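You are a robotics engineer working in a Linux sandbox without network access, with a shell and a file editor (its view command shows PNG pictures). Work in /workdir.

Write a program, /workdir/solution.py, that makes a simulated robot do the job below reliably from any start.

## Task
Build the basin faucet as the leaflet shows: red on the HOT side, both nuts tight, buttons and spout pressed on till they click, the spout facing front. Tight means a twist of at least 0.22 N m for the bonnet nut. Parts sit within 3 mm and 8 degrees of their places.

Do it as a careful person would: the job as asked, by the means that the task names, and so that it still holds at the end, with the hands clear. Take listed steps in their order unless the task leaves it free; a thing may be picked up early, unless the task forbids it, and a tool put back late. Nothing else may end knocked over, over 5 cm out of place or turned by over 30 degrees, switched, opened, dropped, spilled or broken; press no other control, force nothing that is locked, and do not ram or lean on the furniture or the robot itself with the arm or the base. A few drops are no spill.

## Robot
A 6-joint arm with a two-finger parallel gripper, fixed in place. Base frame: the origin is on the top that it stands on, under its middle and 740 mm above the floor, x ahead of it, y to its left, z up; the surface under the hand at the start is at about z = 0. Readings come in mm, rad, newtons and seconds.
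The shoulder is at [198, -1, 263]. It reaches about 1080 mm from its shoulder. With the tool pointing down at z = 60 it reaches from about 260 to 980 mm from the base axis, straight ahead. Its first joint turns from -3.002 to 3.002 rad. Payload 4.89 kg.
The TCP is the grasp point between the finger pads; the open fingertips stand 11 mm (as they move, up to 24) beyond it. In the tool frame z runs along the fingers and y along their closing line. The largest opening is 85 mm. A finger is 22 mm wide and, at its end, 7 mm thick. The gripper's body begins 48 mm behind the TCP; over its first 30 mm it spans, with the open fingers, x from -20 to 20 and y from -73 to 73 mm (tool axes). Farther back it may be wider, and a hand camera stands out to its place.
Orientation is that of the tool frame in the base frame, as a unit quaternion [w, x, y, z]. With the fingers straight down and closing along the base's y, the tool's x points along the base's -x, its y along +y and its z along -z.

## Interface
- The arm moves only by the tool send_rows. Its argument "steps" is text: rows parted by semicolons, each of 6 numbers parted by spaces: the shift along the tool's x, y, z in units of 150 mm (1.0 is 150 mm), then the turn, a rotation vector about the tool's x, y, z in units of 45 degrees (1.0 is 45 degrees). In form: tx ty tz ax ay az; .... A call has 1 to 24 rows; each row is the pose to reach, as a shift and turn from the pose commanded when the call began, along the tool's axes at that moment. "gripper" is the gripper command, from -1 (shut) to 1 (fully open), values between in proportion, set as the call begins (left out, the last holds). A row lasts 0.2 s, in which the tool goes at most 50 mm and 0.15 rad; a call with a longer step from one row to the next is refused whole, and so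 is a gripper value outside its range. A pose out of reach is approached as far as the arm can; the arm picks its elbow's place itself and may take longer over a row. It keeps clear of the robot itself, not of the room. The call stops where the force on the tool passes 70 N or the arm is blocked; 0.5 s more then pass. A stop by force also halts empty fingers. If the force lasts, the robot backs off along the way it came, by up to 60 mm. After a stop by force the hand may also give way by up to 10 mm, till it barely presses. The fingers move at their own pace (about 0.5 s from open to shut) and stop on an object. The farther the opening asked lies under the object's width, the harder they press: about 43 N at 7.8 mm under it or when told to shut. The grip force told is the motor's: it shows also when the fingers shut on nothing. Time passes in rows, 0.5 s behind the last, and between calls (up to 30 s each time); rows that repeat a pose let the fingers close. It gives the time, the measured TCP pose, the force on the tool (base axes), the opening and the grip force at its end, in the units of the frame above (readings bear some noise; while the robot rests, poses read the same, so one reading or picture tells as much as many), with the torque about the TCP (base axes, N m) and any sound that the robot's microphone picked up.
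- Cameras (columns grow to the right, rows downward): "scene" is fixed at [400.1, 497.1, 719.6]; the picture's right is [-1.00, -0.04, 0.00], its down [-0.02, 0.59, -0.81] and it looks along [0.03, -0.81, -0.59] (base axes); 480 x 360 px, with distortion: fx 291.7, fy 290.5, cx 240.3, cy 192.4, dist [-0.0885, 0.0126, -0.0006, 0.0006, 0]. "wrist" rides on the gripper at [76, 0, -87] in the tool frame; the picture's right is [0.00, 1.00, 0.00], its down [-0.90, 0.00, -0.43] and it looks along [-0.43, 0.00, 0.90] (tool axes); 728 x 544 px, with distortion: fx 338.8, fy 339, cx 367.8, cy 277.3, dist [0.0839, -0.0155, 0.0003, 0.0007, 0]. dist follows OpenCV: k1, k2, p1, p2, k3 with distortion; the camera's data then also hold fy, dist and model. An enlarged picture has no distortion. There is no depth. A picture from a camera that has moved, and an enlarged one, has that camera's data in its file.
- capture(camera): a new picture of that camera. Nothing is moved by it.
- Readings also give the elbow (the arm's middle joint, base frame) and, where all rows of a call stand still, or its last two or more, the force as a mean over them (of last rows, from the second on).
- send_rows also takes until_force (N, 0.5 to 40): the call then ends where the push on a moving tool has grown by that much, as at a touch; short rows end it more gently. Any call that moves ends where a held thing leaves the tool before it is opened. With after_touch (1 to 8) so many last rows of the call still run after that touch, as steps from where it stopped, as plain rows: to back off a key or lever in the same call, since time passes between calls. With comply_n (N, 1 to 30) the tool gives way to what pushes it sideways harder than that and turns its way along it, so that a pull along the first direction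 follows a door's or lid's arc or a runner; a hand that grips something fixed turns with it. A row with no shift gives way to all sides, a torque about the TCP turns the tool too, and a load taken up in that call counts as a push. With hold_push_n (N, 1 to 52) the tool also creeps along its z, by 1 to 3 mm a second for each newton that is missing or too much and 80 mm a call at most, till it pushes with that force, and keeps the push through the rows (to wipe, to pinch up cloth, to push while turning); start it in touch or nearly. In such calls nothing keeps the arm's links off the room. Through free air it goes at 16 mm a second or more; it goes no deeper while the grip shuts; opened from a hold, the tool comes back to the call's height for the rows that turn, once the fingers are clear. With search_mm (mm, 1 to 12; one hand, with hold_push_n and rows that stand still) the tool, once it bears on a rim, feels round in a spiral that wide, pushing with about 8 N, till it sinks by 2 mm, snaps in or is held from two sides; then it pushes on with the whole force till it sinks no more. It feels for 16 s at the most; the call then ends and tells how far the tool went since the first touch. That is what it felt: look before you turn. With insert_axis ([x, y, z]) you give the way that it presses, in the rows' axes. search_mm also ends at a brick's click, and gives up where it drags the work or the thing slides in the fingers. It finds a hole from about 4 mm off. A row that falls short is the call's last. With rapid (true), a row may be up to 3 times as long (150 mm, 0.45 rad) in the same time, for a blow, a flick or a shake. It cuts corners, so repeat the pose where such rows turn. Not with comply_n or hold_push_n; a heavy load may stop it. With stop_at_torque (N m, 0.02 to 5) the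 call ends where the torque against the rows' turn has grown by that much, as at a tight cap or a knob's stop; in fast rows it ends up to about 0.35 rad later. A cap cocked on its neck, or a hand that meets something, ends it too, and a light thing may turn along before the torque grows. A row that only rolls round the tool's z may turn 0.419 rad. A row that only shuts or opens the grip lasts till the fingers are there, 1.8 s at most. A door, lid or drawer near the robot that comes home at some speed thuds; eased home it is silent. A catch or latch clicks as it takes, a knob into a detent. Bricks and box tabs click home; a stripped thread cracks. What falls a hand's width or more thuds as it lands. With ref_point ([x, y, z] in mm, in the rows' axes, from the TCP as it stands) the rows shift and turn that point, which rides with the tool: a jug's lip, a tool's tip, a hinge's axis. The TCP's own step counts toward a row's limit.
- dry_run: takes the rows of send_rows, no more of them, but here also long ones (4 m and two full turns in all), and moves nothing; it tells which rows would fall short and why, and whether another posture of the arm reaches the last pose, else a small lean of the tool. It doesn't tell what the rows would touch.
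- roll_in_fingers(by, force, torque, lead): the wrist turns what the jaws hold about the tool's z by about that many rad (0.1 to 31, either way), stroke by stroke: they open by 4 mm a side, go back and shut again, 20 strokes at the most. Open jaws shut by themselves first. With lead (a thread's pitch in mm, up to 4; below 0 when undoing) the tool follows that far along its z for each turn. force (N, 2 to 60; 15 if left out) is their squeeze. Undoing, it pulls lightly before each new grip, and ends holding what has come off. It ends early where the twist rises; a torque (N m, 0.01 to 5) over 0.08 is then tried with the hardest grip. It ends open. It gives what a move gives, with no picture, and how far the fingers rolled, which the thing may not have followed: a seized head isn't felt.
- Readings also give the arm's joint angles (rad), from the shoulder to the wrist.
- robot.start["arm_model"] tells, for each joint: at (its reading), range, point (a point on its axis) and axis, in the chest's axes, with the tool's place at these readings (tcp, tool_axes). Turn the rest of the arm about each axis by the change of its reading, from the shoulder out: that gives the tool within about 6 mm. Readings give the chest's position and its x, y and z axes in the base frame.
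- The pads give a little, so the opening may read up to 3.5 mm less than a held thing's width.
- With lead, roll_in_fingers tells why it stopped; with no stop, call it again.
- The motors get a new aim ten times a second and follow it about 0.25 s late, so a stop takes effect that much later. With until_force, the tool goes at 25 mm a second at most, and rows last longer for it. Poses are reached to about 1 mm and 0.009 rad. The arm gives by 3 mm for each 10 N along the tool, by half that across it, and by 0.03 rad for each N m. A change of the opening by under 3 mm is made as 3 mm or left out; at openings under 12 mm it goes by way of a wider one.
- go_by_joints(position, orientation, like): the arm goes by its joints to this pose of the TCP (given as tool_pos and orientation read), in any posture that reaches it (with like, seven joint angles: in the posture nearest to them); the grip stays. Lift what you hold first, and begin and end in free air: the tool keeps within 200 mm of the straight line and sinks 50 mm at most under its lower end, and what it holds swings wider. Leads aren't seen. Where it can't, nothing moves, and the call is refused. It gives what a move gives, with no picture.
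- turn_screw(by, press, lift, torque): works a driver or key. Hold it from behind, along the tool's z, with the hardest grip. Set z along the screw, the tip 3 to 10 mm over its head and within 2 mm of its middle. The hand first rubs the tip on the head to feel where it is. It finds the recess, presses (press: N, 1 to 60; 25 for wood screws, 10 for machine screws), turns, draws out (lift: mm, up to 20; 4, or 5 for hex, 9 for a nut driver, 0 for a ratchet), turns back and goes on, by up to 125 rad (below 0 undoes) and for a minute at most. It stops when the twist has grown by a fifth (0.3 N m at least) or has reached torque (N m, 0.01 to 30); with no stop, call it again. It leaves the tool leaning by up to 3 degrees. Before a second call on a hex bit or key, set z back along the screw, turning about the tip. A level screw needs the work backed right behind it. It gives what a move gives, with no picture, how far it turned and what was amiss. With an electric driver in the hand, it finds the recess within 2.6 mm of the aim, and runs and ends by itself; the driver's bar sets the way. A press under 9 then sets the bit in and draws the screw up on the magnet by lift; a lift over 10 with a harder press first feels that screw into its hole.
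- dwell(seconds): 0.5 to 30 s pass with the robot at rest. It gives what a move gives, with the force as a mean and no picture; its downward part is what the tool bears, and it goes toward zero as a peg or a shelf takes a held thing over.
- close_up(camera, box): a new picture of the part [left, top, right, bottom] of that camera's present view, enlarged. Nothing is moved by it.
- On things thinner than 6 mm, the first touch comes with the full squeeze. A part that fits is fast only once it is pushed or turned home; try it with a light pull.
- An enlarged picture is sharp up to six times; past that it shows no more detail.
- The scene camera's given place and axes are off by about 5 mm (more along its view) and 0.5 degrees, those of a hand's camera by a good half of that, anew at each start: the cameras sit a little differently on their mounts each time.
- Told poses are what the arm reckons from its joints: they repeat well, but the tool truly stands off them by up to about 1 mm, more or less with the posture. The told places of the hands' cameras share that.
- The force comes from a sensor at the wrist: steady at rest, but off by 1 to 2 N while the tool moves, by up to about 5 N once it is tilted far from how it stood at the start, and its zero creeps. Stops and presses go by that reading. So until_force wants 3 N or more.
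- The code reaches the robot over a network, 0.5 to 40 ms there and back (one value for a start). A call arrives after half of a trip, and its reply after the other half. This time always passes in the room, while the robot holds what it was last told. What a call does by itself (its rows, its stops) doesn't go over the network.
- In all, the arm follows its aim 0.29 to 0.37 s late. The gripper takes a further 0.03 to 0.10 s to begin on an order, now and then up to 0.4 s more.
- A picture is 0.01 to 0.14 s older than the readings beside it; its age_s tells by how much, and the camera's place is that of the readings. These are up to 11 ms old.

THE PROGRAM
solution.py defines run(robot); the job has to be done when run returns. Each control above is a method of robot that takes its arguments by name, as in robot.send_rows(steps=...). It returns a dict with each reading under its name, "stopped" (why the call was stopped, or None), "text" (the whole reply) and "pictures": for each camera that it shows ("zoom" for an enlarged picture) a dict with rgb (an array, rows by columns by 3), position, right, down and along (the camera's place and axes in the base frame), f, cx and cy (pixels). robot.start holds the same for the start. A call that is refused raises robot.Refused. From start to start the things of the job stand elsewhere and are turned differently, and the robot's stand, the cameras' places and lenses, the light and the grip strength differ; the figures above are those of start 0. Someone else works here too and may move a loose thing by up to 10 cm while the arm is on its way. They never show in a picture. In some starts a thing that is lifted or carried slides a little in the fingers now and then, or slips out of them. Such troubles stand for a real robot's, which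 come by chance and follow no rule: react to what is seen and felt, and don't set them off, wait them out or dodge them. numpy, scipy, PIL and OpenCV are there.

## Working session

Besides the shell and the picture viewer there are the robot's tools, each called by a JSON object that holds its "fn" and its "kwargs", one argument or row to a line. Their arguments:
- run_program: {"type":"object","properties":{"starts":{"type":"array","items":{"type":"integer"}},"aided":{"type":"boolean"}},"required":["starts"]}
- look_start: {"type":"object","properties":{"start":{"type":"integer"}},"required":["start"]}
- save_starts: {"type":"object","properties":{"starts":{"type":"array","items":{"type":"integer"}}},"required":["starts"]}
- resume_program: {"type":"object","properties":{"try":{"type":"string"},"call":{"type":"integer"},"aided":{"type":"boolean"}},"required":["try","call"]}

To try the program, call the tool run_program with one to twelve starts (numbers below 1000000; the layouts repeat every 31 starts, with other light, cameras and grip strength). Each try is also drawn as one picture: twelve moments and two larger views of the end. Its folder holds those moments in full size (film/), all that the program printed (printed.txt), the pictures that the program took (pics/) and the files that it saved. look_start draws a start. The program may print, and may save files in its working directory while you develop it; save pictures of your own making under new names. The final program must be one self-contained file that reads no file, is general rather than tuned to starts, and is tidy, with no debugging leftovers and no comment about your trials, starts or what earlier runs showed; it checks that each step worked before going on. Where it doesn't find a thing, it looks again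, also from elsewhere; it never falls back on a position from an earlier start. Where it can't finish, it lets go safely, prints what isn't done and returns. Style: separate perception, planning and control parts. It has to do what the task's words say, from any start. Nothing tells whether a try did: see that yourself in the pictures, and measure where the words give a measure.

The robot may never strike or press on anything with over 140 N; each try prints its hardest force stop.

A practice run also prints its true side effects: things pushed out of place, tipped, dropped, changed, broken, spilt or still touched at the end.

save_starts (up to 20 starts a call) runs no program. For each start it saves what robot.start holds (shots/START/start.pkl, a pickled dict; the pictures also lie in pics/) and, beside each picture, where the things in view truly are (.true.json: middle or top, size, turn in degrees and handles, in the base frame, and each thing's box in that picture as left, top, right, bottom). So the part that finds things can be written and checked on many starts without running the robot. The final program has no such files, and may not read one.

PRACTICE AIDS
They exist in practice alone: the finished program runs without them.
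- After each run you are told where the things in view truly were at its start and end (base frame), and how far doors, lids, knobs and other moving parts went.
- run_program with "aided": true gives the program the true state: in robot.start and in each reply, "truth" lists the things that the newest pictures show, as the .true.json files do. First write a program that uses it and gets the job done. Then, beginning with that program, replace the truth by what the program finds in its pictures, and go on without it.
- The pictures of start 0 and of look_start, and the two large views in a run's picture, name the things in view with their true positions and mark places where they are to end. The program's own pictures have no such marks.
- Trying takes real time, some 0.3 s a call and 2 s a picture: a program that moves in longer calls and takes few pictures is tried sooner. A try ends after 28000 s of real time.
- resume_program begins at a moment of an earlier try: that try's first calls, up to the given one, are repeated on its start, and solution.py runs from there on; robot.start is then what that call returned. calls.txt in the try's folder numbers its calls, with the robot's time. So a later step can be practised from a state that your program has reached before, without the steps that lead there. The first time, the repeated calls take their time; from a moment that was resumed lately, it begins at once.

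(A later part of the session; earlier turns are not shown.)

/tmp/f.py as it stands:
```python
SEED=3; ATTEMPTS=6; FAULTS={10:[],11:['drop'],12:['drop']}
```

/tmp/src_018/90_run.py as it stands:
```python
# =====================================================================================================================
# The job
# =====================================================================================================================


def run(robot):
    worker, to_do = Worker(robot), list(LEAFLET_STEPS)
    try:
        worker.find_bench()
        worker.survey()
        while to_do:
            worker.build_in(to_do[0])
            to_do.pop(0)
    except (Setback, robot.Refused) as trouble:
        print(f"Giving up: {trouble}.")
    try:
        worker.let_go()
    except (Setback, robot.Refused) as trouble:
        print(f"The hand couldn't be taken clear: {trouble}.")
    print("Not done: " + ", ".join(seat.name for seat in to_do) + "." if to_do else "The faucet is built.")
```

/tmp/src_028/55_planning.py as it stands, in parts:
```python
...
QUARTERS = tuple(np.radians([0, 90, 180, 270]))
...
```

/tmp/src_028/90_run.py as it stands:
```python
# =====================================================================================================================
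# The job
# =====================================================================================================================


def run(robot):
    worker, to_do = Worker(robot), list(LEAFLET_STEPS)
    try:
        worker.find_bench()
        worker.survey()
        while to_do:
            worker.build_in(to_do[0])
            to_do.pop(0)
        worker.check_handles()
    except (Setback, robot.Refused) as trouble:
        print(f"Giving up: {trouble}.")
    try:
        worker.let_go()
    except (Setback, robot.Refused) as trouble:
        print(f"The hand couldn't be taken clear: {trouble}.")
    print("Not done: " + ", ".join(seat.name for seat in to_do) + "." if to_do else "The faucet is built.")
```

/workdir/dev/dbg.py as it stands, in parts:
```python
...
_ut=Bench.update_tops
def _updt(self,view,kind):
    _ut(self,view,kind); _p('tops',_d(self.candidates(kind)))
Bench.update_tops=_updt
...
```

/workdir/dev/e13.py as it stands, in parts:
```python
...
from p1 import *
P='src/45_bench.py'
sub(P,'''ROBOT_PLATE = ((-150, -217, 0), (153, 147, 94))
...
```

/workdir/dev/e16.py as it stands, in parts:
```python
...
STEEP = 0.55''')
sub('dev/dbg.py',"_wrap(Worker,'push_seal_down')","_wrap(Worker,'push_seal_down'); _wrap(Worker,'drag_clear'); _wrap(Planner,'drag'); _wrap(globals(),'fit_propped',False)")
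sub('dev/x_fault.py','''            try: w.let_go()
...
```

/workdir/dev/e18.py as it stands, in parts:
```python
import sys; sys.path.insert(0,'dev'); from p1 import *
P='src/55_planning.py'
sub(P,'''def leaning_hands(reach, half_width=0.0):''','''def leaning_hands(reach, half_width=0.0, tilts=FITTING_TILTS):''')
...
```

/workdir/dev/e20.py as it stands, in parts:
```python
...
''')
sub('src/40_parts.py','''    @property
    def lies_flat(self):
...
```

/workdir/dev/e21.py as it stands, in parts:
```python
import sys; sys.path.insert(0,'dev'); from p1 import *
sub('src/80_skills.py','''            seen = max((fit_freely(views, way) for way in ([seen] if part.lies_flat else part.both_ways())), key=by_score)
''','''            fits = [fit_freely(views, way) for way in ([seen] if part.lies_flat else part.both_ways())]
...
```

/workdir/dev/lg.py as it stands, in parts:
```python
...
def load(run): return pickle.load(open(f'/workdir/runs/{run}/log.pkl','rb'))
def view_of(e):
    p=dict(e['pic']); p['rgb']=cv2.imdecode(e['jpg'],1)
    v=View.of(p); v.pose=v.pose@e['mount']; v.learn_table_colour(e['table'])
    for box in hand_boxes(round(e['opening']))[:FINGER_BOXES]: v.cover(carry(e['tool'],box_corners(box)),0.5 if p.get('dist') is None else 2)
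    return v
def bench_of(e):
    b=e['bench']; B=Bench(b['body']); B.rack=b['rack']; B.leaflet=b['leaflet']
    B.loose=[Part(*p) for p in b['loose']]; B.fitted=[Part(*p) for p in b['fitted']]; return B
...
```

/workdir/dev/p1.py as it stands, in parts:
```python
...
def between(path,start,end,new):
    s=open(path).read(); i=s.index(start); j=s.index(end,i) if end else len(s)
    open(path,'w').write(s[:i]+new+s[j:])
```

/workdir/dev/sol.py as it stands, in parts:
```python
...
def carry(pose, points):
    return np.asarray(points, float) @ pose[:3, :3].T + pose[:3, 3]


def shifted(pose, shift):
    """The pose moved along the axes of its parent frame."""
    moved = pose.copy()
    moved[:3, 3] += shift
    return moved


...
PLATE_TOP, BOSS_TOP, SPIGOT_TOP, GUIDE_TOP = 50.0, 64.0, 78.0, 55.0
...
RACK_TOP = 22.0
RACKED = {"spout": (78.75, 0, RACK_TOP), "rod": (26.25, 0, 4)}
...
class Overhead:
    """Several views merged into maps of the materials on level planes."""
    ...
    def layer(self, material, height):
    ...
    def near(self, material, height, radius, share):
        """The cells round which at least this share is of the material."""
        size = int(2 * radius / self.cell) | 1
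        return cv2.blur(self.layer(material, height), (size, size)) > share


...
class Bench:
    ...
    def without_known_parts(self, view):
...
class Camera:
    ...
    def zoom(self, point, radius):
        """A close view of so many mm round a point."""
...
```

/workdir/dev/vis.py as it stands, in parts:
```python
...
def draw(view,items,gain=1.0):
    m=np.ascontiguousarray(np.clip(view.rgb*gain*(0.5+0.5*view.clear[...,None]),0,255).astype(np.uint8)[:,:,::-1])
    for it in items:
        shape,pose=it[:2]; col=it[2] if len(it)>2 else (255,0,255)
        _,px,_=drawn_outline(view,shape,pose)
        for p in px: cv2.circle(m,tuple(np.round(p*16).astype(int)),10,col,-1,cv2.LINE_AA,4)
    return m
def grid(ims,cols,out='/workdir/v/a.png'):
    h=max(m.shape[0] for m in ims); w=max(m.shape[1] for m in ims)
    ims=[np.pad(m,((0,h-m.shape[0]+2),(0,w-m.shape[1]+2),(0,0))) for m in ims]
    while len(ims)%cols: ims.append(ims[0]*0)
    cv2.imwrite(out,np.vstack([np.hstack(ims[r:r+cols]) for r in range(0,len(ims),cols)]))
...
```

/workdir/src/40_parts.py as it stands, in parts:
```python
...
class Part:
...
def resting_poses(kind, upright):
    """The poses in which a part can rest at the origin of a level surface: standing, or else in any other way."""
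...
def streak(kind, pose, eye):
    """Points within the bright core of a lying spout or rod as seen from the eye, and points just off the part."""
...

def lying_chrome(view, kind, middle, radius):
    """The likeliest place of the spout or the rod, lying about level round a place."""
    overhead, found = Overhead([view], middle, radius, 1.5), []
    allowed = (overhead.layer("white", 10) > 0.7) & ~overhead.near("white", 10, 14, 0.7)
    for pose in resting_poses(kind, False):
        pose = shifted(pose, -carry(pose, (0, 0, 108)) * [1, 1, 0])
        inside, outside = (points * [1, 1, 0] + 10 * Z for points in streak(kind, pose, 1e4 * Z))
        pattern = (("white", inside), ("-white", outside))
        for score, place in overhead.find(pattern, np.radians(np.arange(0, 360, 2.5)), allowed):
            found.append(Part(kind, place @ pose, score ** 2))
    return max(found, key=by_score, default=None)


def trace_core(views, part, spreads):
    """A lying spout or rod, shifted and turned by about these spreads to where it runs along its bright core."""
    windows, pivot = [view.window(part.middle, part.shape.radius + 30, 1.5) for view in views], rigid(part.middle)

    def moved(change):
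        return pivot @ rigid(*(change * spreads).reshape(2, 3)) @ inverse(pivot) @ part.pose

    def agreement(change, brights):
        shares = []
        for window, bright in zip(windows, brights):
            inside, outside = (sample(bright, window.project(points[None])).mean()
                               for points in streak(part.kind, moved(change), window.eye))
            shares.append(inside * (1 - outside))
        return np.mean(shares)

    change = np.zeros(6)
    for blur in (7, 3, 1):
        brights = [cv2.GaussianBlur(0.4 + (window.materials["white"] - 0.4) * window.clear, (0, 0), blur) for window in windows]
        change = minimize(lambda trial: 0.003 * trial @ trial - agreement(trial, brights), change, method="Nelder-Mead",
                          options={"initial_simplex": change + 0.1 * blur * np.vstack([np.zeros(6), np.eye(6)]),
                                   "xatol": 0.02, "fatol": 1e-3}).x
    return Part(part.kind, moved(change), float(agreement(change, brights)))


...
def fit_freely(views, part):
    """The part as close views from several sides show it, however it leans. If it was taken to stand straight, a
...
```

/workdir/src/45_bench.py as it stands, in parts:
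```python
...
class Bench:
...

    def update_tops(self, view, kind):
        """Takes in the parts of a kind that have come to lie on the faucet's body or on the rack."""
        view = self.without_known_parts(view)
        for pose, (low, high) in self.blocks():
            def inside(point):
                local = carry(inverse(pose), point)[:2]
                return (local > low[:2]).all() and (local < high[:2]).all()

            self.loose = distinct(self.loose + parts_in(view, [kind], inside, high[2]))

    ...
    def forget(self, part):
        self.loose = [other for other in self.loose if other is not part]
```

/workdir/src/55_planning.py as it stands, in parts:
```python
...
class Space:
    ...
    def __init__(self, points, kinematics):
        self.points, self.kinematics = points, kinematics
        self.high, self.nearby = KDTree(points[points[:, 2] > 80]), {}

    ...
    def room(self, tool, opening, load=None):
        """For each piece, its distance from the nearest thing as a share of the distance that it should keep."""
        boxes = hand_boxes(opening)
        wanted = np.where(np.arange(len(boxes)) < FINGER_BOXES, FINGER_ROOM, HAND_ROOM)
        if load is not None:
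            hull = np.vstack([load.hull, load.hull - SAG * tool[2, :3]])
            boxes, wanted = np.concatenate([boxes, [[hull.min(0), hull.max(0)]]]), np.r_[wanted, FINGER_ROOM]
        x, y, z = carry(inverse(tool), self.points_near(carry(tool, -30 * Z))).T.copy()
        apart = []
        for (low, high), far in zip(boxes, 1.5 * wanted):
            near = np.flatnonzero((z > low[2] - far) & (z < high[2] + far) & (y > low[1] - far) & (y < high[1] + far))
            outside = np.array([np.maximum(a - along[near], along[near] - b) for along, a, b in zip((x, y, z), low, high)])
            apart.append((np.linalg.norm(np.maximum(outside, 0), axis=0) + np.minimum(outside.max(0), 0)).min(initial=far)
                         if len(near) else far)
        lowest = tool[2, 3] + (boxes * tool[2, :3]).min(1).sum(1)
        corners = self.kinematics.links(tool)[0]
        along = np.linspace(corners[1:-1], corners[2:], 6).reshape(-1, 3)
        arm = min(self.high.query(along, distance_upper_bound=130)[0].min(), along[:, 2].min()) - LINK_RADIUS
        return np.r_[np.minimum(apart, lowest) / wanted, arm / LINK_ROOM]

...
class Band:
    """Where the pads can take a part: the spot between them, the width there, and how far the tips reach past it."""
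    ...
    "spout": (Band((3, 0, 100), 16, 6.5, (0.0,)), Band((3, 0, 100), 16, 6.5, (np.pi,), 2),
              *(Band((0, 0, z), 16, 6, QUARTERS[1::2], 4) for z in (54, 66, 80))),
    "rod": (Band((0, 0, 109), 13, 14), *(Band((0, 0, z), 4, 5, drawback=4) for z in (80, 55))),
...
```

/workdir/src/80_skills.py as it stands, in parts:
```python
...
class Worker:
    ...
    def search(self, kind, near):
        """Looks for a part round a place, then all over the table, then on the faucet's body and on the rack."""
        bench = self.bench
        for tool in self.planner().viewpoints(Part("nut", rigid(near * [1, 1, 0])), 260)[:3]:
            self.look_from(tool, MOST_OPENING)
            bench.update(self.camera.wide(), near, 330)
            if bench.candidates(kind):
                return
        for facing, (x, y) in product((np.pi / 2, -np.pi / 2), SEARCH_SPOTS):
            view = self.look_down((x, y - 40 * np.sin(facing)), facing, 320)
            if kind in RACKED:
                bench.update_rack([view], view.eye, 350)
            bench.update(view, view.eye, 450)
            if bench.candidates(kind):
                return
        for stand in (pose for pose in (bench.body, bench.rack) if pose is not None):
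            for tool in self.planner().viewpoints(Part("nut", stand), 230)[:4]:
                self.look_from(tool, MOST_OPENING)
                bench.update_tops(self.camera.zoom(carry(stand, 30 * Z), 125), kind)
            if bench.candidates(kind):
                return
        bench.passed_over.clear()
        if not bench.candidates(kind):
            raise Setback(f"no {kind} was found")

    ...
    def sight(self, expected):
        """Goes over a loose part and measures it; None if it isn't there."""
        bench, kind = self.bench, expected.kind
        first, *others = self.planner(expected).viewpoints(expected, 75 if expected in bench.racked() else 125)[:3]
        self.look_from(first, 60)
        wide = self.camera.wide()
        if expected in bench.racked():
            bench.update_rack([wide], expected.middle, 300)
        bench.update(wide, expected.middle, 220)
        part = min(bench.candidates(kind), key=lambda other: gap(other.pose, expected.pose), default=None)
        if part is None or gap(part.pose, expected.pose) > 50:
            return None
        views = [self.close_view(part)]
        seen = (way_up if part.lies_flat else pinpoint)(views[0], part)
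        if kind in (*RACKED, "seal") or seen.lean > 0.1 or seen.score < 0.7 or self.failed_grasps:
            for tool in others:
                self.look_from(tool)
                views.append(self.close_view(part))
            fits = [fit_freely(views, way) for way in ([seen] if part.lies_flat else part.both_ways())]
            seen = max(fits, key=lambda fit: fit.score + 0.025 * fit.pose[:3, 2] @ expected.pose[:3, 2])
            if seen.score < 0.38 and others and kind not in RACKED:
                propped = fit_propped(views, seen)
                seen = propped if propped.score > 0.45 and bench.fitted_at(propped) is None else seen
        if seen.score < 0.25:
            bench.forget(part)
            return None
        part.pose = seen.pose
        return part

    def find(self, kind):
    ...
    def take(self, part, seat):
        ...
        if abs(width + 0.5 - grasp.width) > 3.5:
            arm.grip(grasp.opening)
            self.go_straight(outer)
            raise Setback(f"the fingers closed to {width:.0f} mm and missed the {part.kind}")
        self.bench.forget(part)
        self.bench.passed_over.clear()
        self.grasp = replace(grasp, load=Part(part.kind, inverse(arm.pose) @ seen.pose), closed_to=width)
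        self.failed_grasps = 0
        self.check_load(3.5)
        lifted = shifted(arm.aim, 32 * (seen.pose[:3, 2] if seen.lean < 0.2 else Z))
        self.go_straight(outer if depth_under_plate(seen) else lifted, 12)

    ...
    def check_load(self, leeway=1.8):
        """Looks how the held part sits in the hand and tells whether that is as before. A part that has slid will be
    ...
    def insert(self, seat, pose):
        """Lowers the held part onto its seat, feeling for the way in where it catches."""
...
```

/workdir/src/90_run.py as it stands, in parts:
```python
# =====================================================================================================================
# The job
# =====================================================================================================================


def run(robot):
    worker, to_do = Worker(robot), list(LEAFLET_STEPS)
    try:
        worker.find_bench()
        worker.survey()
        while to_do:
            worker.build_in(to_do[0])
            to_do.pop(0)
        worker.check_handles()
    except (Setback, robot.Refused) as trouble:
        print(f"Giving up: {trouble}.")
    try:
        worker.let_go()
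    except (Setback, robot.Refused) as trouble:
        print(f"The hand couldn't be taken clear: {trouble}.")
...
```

```bash
cd /workdir; cat > dev/e22.py <<'E'
import sys; sys.path.insert(0,'dev'); from p1 import *
P='src/55_planning.py'
sub(P,'KDTree(points[points[:, 2] > 80]), {}','KDTree(points), {}')
sub(P,'self.high, self.nearby','self.tree, self.nearby')
sub(P,'self.high.query','self.tree.query')
sub(P,'*(Band((0, 0, z), 16, 6, QUARTERS[1::2], 4) for z in (54, 66, 80))','*(Band((0, 0, z), 16, 6, drawback=4) for z in (54, 66, 80))')
between('src/40_parts.py','def lying_chrome','def trace_core','''def lying_chrome(view, kind, middle, radius, floor=0):
    """The likeliest place of the spout or the rod, lying about level at this height round a place."""
    overhead, height, found = Overhead([view], middle, radius, 1.5), floor + 10, []
    allowed = (overhead.layer("white", height) > 0.7) & ~overhead.near("white", height, 14, 0.7)
    for pose in resting_poses(kind, False):
        pose = shifted(pose, -carry(pose, (0, 0, 108)) * [1, 1, 0])
        inside, outside = (points * [1, 1, 0] + height * Z for points in streak(kind, pose, 1e4 * Z))
        pattern = (("white", inside), ("-white", outside))
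        for score, place in overhead.find(pattern, np.radians(np.arange(0, 360, 2.5)), allowed):
            found.append(Part(kind, shifted(place @ pose, floor * Z), score ** 2))
    return max(found, key=by_score, default=None)


''')
sub('src/80_skills.py','''        self.check_load(3.5)
''','''        if not seen.is_lying_chrome:
            self.check_load(3.5)
''')
E
python3 dev/e22.py; dev/mk.sh; cd dev; cat > t24.py <<'E'
from lg import *
L=load('044_start142'); ims=[]
es=[e for e in L if 131<=e['n']<=140 and e['pic'].get('dist') is None][:4]; b=bench_of(es[0])
vs=[b.without_known_parts(view_of(e)) for e in es]; best=[]
for e,v in zip(es,vs):
    t0=time.time(); f=[lying_chrome(v,'spout',b.body[:3,3],150,h) for h in (22,50)]; print(e['n'],[p and round(p.score,2) for p in f],time.time()-t0)
    p=max(f,key=by_score); best.append(p); ims.append(draw(v,[(p.look,p.pose)]))
vs=[view_of(e) for e in es]
for p in best:
    t0=time.time(); q=trace_core(vs[:3],p,np.array([12,12,20,.35,.35,.15])); q2=fit_freely(vs[:3],p); print(q.score,np.degrees(q.lean),q2.score,np.degrees(q2.lean),time.time()-t0)
    ims.append(draw(vs[0],[(q.look,q.pose)]))
grid([cv2.resize(m,None,fx=.45,fy=.45) for m in ims],4)
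E
python3 t24.py
```

```text
132 [np.float32(0.64), np.float32(0.55)] 2.0572597980499268
134 [np.float32(0.55), np.float32(0.65)] 2.0559229850769043
136 [np.float32(0.54), np.float32(0.66)] 2.118448495864868
138 [np.float32(0.55), np.float32(0.59)] 2.109649419784546
0.7393767237663269 67.38239783015605 0.7363484501838684 68.83821175700463 0.872875452041626
0.7360901832580566 66.0992892579828 0.7304566502571106 68.58964780735847 1.2486529350280762
0.7360708713531494 66.11679479640318 0.7322704195976257 68.37511747289861 0.9949014186859131
0.7354337573051453 66.9148180853473 0.7318269610404968 68.2975340965111 0.7683906555175781
```

View /workdir/v/a.png

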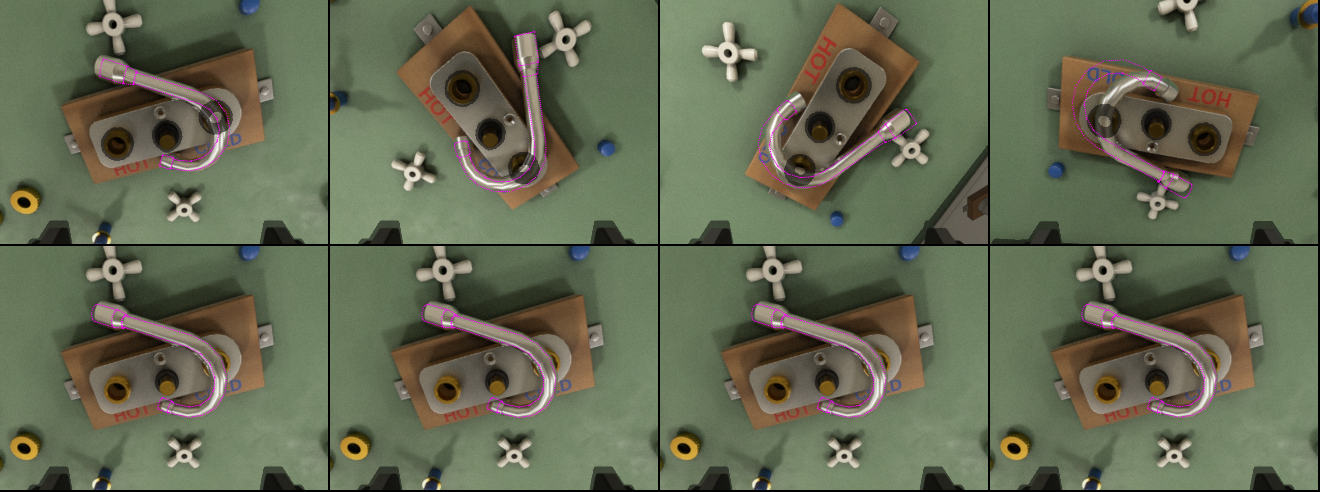

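```bash
cd /workdir; cat > dev/e23.py <<'E'
import sys; sys.path.insert(0,'dev'); from p1 import *
sub('src/45_bench.py','''    def update_tops(self, view, kind):
        """Takes in the parts of a kind that have come to lie on the faucet's body or on the rack."""
        view = self.without_known_parts(view)
''','''    def update_tops(self, view, kind, middle):
        """Takes in the parts of a kind that have come to lie on the faucet's body or on the rack."""
        view = self.without_known_parts(view)
        found = [lying_chrome(view, kind, middle, 150, floor) for floor in (RACK_TOP, PLATE_TOP) if kind in RACKED]
        self.loose += sorted((part for part in found if part and part.score > 0.5), key=by_score)[-1:]
''')
sub('src/80_skills.py','''bench.update_tops(self.camera.zoom(carry(stand, 30 * Z), 125), kind)''','''bench.update_tops(self.camera.zoom(carry(stand, 30 * Z), 125), kind, stand[:3, 3])''')
sub('src/80_skills.py','''        if seen.score < 0.25:
            bench.forget(part)''','''        if seen.score < (0.55 if seen.is_lying_chrome else 0.25):
            bench.forget(part)''')
sub('dev/dbg.py','''def _updt(self,view,kind):
    _ut(self,view,kind);''','''def _updt(self,view,kind,m):
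    _ut(self,view,kind,m);''')
E
python3 dev/e23.py; dev/mk.sh dev/dbg.py /tmp/f.py dev/x_fault.py; grep -h 'fit_freely.*\(spout\|rod\).*lean\([5-9].\|1..\)\.' runs/0[234]*/trace.txt | grep -o 'q0.*' | cut -c1-5 | sort | uniq -c | head -8
```

```text
      1 q0.24
      2 q0.26
      1 q0.27
      5 q0.28
      4 q0.29
      1 q0.30
      2 q0.32
      1 q0.34
```

{"fn": "run_program", "kwargs": {
  "starts": [141,142,143,144,146,147],
  "aided": true
}}

```text
start 141: the program ran to its end; ended at 550 s after 253 calls; force stops 0; side effects: none; picture: runs/045_start141/film.png
truly, at the start (base frame, mm): valve cartridge middle [838.0, -48.0, 37.0], turned 151.0 degrees; trim cover middle [616.0, -140.0, 17.0], turned -38.0 degrees; cross handle middle [377.0, -263.0, 9.0], turned 84.0 degrees; valve cartridge middle [584.0, -356.0, 37.0], turned 52.0 degrees; trim cover middle [326.0, -345.0, 17.0], turned -73.0 degrees; cross handle middle [254.0, -478.0, 9.0], turned -11.0 degrees; lift rod middle [792.0, -365.0, 63.0], turned 157.0 degrees; bonnet nut middle [708.0, -106.0, 7.0], turned 163.0 degrees; index button middle [297.0, -414.0, 8.0], turned 174.0 degrees; bonnet nut middle [804.0, -218.0, 7.0], turned -153.0 degrees; index button middle [434.0, -407.0, 8.0], turned -177.0 degrees; swan spout middle [726.0, -382.0, 98.0], turned -23.0 degrees
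truly, at the end (base frame, mm): valve cartridge middle [838.0, -48.0, 37.0], turned 151.0 degrees; trim cover middle [555.0, -99.0, 17.0], turned -5.0 degrees; cross handle middle [377.0, -263.0, 9.0], turned 84.0 degrees; valve cartridge middle [583.0, -398.0, 14.0], turned 10.0 degrees; trim cover middle [326.0, -345.0, 17.0], turned -73.0 degrees; cross handle middle [254.0, -478.0, 9.0], turned -11.0 degrees; spout seal middle [550.0, -254.0, 55.0], turned -152.0 degrees; lift rod middle [548.0, -277.0, 87.0], turned -101.0 degrees; index button middle [297.0, -414.0, 8.0], turned 174.0 degrees; bonnet nut middle [804.0, -218.0, 7.0], turned -153.0 degrees; index button middle [434.0, -407.0, 8.0], turned -177.0 degrees; swan spout middle [548.0, -215.0, 137.0], turned -178.0 degrees; leaflet middle [623.0, -579.0, 133.0], turned -179.0 degrees; valve rack middle [815.0, -374.0, 22.0], turned 157.0 degrees
spout: (injected)
lift rod: (injected)
lift rod: the arm stopped on its way (stopped in row 6: the held thing left the tool; the commanded pose is now the measured one)

start 142: the program ran to its end; ended at 877 s after 283 calls; force stops 0; side effects: none; picture: runs/045_start142/film.png
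truly, at the start (base frame, mm): valve cartridge middle [430.0, 258.0, 37.0], turned -122.0 degrees; trim cover middle [939.0, -321.0, 17.0], turned 97.0 degrees; cross handle middle [480.0, -286.0, 9.0], turned -107.0 degrees; valve cartridge middle [391.0, -208.0, 37.0], turned 10.0 degrees; trim cover middle [591.0, -474.0, 17.0], turned -16.0 degrees; cross handle middle [632.0, -111.0, 9.0], turned 128.0 degrees; spout seal middle [429.0, -175.0, 5.0], turned 125.0 degrees; lift rod middle [374.0, 56.0, 63.0], turned -60.0 degrees; bonnet nut middle [384.0, -95.0, 7.0], turned -12.0 degrees; index button middle [839.0, -380.0, 8.0], turned -68.0 degrees; bonnet nut middle [328.0, -58.0, 7.0], turned -67.0 degrees; index button middle [715.0, -221.0, 8.0], turned -146.0 degrees; swan spout middle [437.0, 30.0, 98.0], turned 120.0 degrees; leaflet middle [776.0, 23.0, 133.0], turned -38.0 degrees; valve rack middle [360.0, 78.0, 22.0], turned -60.0 degrees
truly, at the end (base frame, mm): valve cartridge middle [430.0, 258.0, 37.0], turned -122.0 degrees; trim cover middle [939.0, -321.0, 17.0], turned 97.0 degrees; cross handle middle [480.0, -286.0, 9.0], turned -107.0 degrees; valve cartridge middle [391.0, -208.0, 37.0], turned 10.0 degrees; trim cover middle [591.0, -474.0, 17.0], turned -16.0 degrees; cross handle middle [632.0, -111.0, 9.0], turned 128.0 degrees; spout seal middle [568.0, -209.0, 55.0], turned 124.0 degrees; lift rod middle [374.0, 56.0, 63.0], turned -60.0 degrees; bonnet nut middle [384.0, -95.0, 7.0], turned -12.0 degrees; index button middle [839.0, -380.0, 8.0], turned -68.0 degrees; bonnet nut middle [328.0, -58.0, 7.0], turned -67.0 degrees; index button middle [715.0, -221.0, 8.0], turned -146.0 degrees; swan spout middle [571.0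, -194.0, 41.0], turned -39.0 degrees; leaflet middle [776.0, 23.0, 133.0], turned -38.0 degrees
spout: (injected)
spout: there was no room to take the spout
spout: there was no room to take the spout
spout: there was no room to take the spout
spout: there was no room to take the spout
spout: there was no room to take the spout
FAILED the spout failed 6 times

start 143: the program ran to its end; ended at 1836 s after 534 calls; force stops 1, the hardest at 70 N; side effects: none; picture: runs/045_start143/film.png
truly, at the start (base frame, mm): valve cartridge middle [538.0, -409.0, 37.0], turned 109.0 degrees; trim cover middle [132.0, -292.0, 17.0], turned 145.0 degrees; cross handle middle [102.0, -386.0, 9.0], turned 52.0 degrees; valve cartridge middle [766.0, -450.0, 37.0], turned -45.0 degrees; trim cover middle [266.0, -263.0, 17.0], turned -156.0 degrees; cross handle middle [338.0, -393.0, 9.0], turned -121.0 degrees; spout seal middle [670.0, -205.0, 5.0], turned -67.0 degrees; lift rod middle [747.0, -328.0, 63.0], turned -179.0 degrees; bonnet nut middle [612.0, -109.0, 7.0], turned -36.0 degrees; index button middle [178.0, -451.0, 8.0], turned 145.0 degrees; bonnet nut middle [683.0, -141.0, 7.0], turned 110.0 degrees; index button middle [236.0, -456.0, 8.0], turned 154.0 degrees; swan spout middle [694.0, -370.0, 98.0], turned 1.0 degrees
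truly, at the end (base frame, mm): valve cartridge middle [538.0, -409.0, 37.0], turned 109.0 degrees; trim cover middle [132.0, -292.0, 17.0], turned 145.0 degrees; cross handle middle [102.0, -386.0, 9.0], turned 52.0 degrees; valve cartridge middle [766.0, -450.0, 37.0], turned -45.0 degrees; trim cover middle [266.0, -263.0, 17.0], turned -156.0 degrees; cross handle middle [338.0, -393.0, 9.0], turned -121.0 degrees; spout seal middle [450.0, -254.0, 55.0], turned -75.0 degrees; lift rod middle [747.0, -328.0, 63.0], turned -179.0 degrees; bonnet nut middle [612.0, -108.0, 7.0], turned -34.0 degrees; index button middle [178.0, -451.0, 8.0], turned 145.0 degrees; bonnet nut middle [655.0, -112.0, 7.0], turned 168.0 degrees; index button middle [236.0, -456.0, 8.0], turned 154.0 degrees; swan spout middle [666.0, -129.0, 11.0], turned 160.0 degrees; valve rack middle [774.0, -327.0, 22.0], turned -179.0 degrees
spout: (injected)
spout: there was no room to take the spout
spout: there was no room to take the spout
spout: the fingers met something on their way to the spout
spout: the fingers met something on their way to the spout
spout: no spout was seen clearly
FAILED the spout failed 6 times

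start 144: the program ran to its end; ended at 482 s after 233 calls; force stops 0; side effects: none; picture: runs/045_start144/film.png
truly, at the start (base frame, mm): valve cartridge middle [797.0, -430.0, 37.0], turned -38.0 degrees; trim cover middle [138.0, -414.0, 17.0], turned -145.0 degrees; cross handle middle [226.0, -319.0, 9.0], turned -65.0 degrees; valve cartridge middle [474.0, -429.0, 37.0], turned -64.0 degrees; trim cover middle [273.0, -195.0, 17.0], turned -178.0 degrees; cross handle middle [118.0, -304.0, 9.0], turned 104.0 degrees; spout seal middle [791.0, -195.0, 5.0], turned 10.0 degrees; lift rod middle [707.0, -338.0, 63.0], turned -162.0 degrees; bonnet nut middle [638.0, -221.0, 7.0], turned -153.0 degrees; bonnet nut middle [711.0, -126.0, 7.0], turned 172.0 degrees; index button middle [393.0, -370.0, 8.0], turned 3.0 degrees; swan spout middle [669.0, -394.0, 98.0], turned 18.0 degrees; valve rack middle [731.0, -329.0, 22.0], turned -162.0 degrees; leaflet middle [450.0, -588.0, 133.0], turned 180.0 degrees
truly, at the end (base frame, mm): valve cartridge middle [797.0, -430.0, 37.0], turned -38.0 degrees; trim cover middle [138.0, -414.0, 17.0], turned -145.0 degrees; cross handle middle [226.0, -319.0, 9.0], turned -65.0 degrees; valve cartridge middle [479.0, -428.0, 37.0], turned -64.0 degrees; trim cover middle [273.0, -195.0, 17.0], turned -178.0 degrees; cross handle middle [118.0, -304.0, 9.0], turned 104.0 degrees; spout seal middle [450.0, -254.0, 55.0], turned -6.0 degrees; lift rod middle [464.0, -427.0, 5.0], turned 37.0 degrees; bonnet nut middle [638.0, -221.0, 7.0], turned -153.0 degrees; index button middle [288.0, -427.0, 8.0], turned 16.0 degrees; bonnet nut middle [711.0, -126.0, 7.0], turned 172.0 degrees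; index button middle [393.0, -370.0, 8.0], turned 3.0 degrees; swan spout middle [447.0, -215.0, 137.0], turned -176.0 degrees; leaflet middle [450.0, -588.0, 133.0], turned 180.0 degrees
spout: (injected)
lift rod: (injected)
lift rod: the rod is no longer where it was
lift rod: the fingers closed to 0 mm and missed the rod
lift rod: the fingers closed to 0 mm and missed the rod
lift rod: the fingers closed to 0 mm and missed the rod
lift rod: the fingers closed to 0 mm and missed the rod
FAILED the lift rod failed 6 times

start 146: the program ran to its end; ended at 461 s after 198 calls; force stops 0; side effects: none; picture: runs/045_start146/film.png
truly, at the start (base frame, mm): valve cartridge middle [687.0, -149.0, 37.0], turned 157.0 degrees; trim cover middle [609.0, -130.0, 17.0], turned -130.0 degrees; cross handle middle [603.0, -437.0, 9.0], turned 87.0 degrees; valve cartridge middle [817.0, -210.0, 37.0], turned -33.0 degrees; trim cover middle [422.0, -394.0, 17.0], turned 53.0 degrees; cross handle middle [456.0, -151.0, 9.0], turned -128.0 degrees; spout seal middle [836.0, -124.0, 5.0], turned 71.0 degrees; lift rod middle [786.0, -364.0, 63.0], turned 176.0 degrees; bonnet nut middle [711.0, -209.0, 7.0], turned 172.0 degrees; bonnet nut middle [719.0, -82.0, 7.0], turned -174.0 degrees; swan spout middle [729.0, -402.0, 98.0], turned -4.0 degrees
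truly, at the end (base frame, mm): valve cartridge middle [632.0, -104.0, 14.0], turned -155.0 degrees; trim cover middle [609.0, -130.0, 17.0], turned -130.0 degrees; cross handle middle [603.0, -437.0, 9.0], turned 87.0 degrees; valve cartridge middle [817.0, -210.0, 37.0], turned -33.0 degrees; trim cover middle [422.0, -394.0, 17.0], turned 53.0 degrees; cross handle middle [456.0, -151.0, 9.0], turned -128.0 degrees; spout seal middle [550.0, -254.0, 55.0], turned 19.0 degrees; lift rod middle [549.0, -276.0, 87.0], turned -66.0 degrees; bonnet nut middle [711.0, -209.0, 7.0], turned 172.0 degrees; index button middle [244.0, -300.0, 8.0], turned 28.0 degrees; bonnet nut middle [719.0, -82.0, 7.0], turned -174.0 degrees; index button middle [561.0, -376.0, 8.0], turned -69.0 degrees; swan spout middle [551.0, -215.0, 137.0], turned 179.0 degrees; leaflet middle [573.0, -611.0, 133.0], turned 179.0 degrees; valve rack middle [812.0, -365.0, 22.0], turned 176.0 degrees
spout seal: the seal is no longer where it was
spout: (injected)
lift rod: (injected)

start 147: the program ran to its end; ended at 492 s after 237 calls; force stops 0; side effects: none; picture: runs/045_start147/film.png
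truly, at the start (base frame, mm): valve cartridge middle [767.0, -400.0, 37.0], turned 55.0 degrees; trim cover middle [314.0, -353.0, 17.0], turned 170.0 degrees; cross handle middle [439.0, -407.0, 9.0], turned -44.0 degrees; valve cartridge middle [794.0, -141.0, 37.0], turned 77.0 degrees; trim cover middle [444.0, -159.0, 17.0], turned 41.0 degrees; cross handle middle [177.0, -239.0, 9.0], turned -134.0 degrees; spout seal middle [910.0, -354.0, 5.0], turned -97.0 degrees; lift rod middle [594.0, -359.0, 63.0], turned -151.0 degrees; bonnet nut middle [525.0, -73.0, 7.0], turned 72.0 degrees; bonnet nut middle [751.0, -209.0, 7.0], turned -155.0 degrees; swan spout middle [567.0, -421.0, 98.0], turned 28.0 degrees; valve rack middle [617.0, -346.0, 22.0], turned -151.0 degrees; leaflet middle [436.0, -595.0, 133.0], turned 178.0 degrees
truly, at the end (base frame, mm): valve cartridge middle [767.0, -400.0, 37.0], turned 55.0 degrees; trim cover middle [314.0, -353.0, 17.0], turned 170.0 degrees; cross handle middle [435.0, -403.0, 9.0], turned 4.0 degrees; valve cartridge middle [794.0, -141.0, 37.0], turned 77.0 degrees; trim cover middle [444.0, -159.0, 17.0], turned 41.0 degrees; cross handle middle [177.0, -239.0, 9.0], turned -134.0 degrees; spout seal middle [450.0, -254.0, 55.0], turned -104.0 degrees; lift rod middle [520.0, -363.0, 5.0], turned -40.0 degrees; bonnet nut middle [525.0, -73.0, 7.0], turned 72.0 degrees; index button middle [166.0, -348.0, 8.0], turned -49.0 degrees; bonnet nut middle [751.0, -209.0, 7.0], turned -155.0 degrees; index button middle [229.0, -357.0, 8.0], turned -143.0 degrees; swan spout middle [450.0, -215.0, 137.0], turned -180.0 degrees; valve rack middle [617.0, -347.0, 22.0], turned -151.0 degrees; leaflet middle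 [436.0, -595.0, 133.0], turned 178.0 degrees
spout: (injected)
lift rod: (injected)
lift rod: the rod is no longer where it was
lift rod: the fingers closed to 0 mm and missed the rod
lift rod: the fingers closed to 0 mm and missed the rod
lift rod: the fingers closed to 0 mm and missed the rod
lift rod: the fingers closed to 0 mm and missed the rod
FAILED the lift rod failed 6 times
```

```bash
cd /workdir; ls; ls dev | head -100; wc -l src/*.py; cat dev/mk.sh; cat dev/tr.sh; ls tries 2>/dev/null | tail -20
```

```text
dev
pics
runs
shots
solution.py
src
start0
v
base.py
collect.py
dbg.py
det.py
e1.py
e10.py
e11.py
e12.py
e13.py
e14.py
e15.py
e16.py
e17.py
e18.py
e19.py
e2.py
e20.py
e21.py
e22.py
e23.py
e3.py
e4.py
e5.py
e6.py
e7.py
e8.py
e9.py
ex.py
layouts.pkl
lg.py
mk.sh
mont.py
p.py
p1.py
p2.py
p3.py
plan_all.py
plan_test.py
plotlay.py
q1.py
q2.py
q3.py
scan.py
scan2.py
sol.py
state7.pkl
t1.py
t10.py
t11.py
t12.py
t13.py
t14.py
t15.py
t16.py
t17.py
t18.py
t19.py
t2.py
t20.py
t21.py
t22.py
t23.py
t24.py
t25.py
t26.py
t27.py
t28.py
t29.py
t3.py
t30.py
t4.py
t5.py
t6.py
t7.py
t8.py
t9.py
tools.py
tr.sh
vis.py
x_btn.py
x_fault.py
x_resume.py
x_rod.py
   120 src/00_head.py
   292 src/10_shapes.py
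   148 src/20_view.py
   170 src/25_fit.py
   133 src/30_overhead.py
   315 src/40_parts.py
   127 src/45_bench.py
   106 src/50_kinematics.py
   378 src/55_planning.py
   156 src/70_arm.py
   539 src/80_skills.py
    21 src/90_run.py
  2505 total
#!/bin/bash
# usage: mk.sh [extra file]  -> builds lib (dev/sol.py) and solution.py
cd /workdir; cat src/[0-8]*.py > dev/sol.py; [ -f src/90_run.py ] && cat src/90_run.py >> dev/sol.py
cp dev/sol.py solution.py
for f in "$@"; do cat $f >> solution.py; done
python3 -c "import ast;ast.parse(open('/workdir/solution.py').read())"
#!/bin/bash
# tr.sh run from to [pattern]
awk -v a=$2 -v b=$3 '{n=substr($1,2)+0; if(n>=a&&n<=b)print}' /workdir/runs/$1/trace.txt | grep -E "${4:-.}" | sed -e "s/the commanded pose is now the measured one//; s/the torque grew by the amount asked/TORQUE/; s/'until_force'/uf/; s/'gripper'/g/; s/   */ /g" | cut -c1-${W:-210}
```

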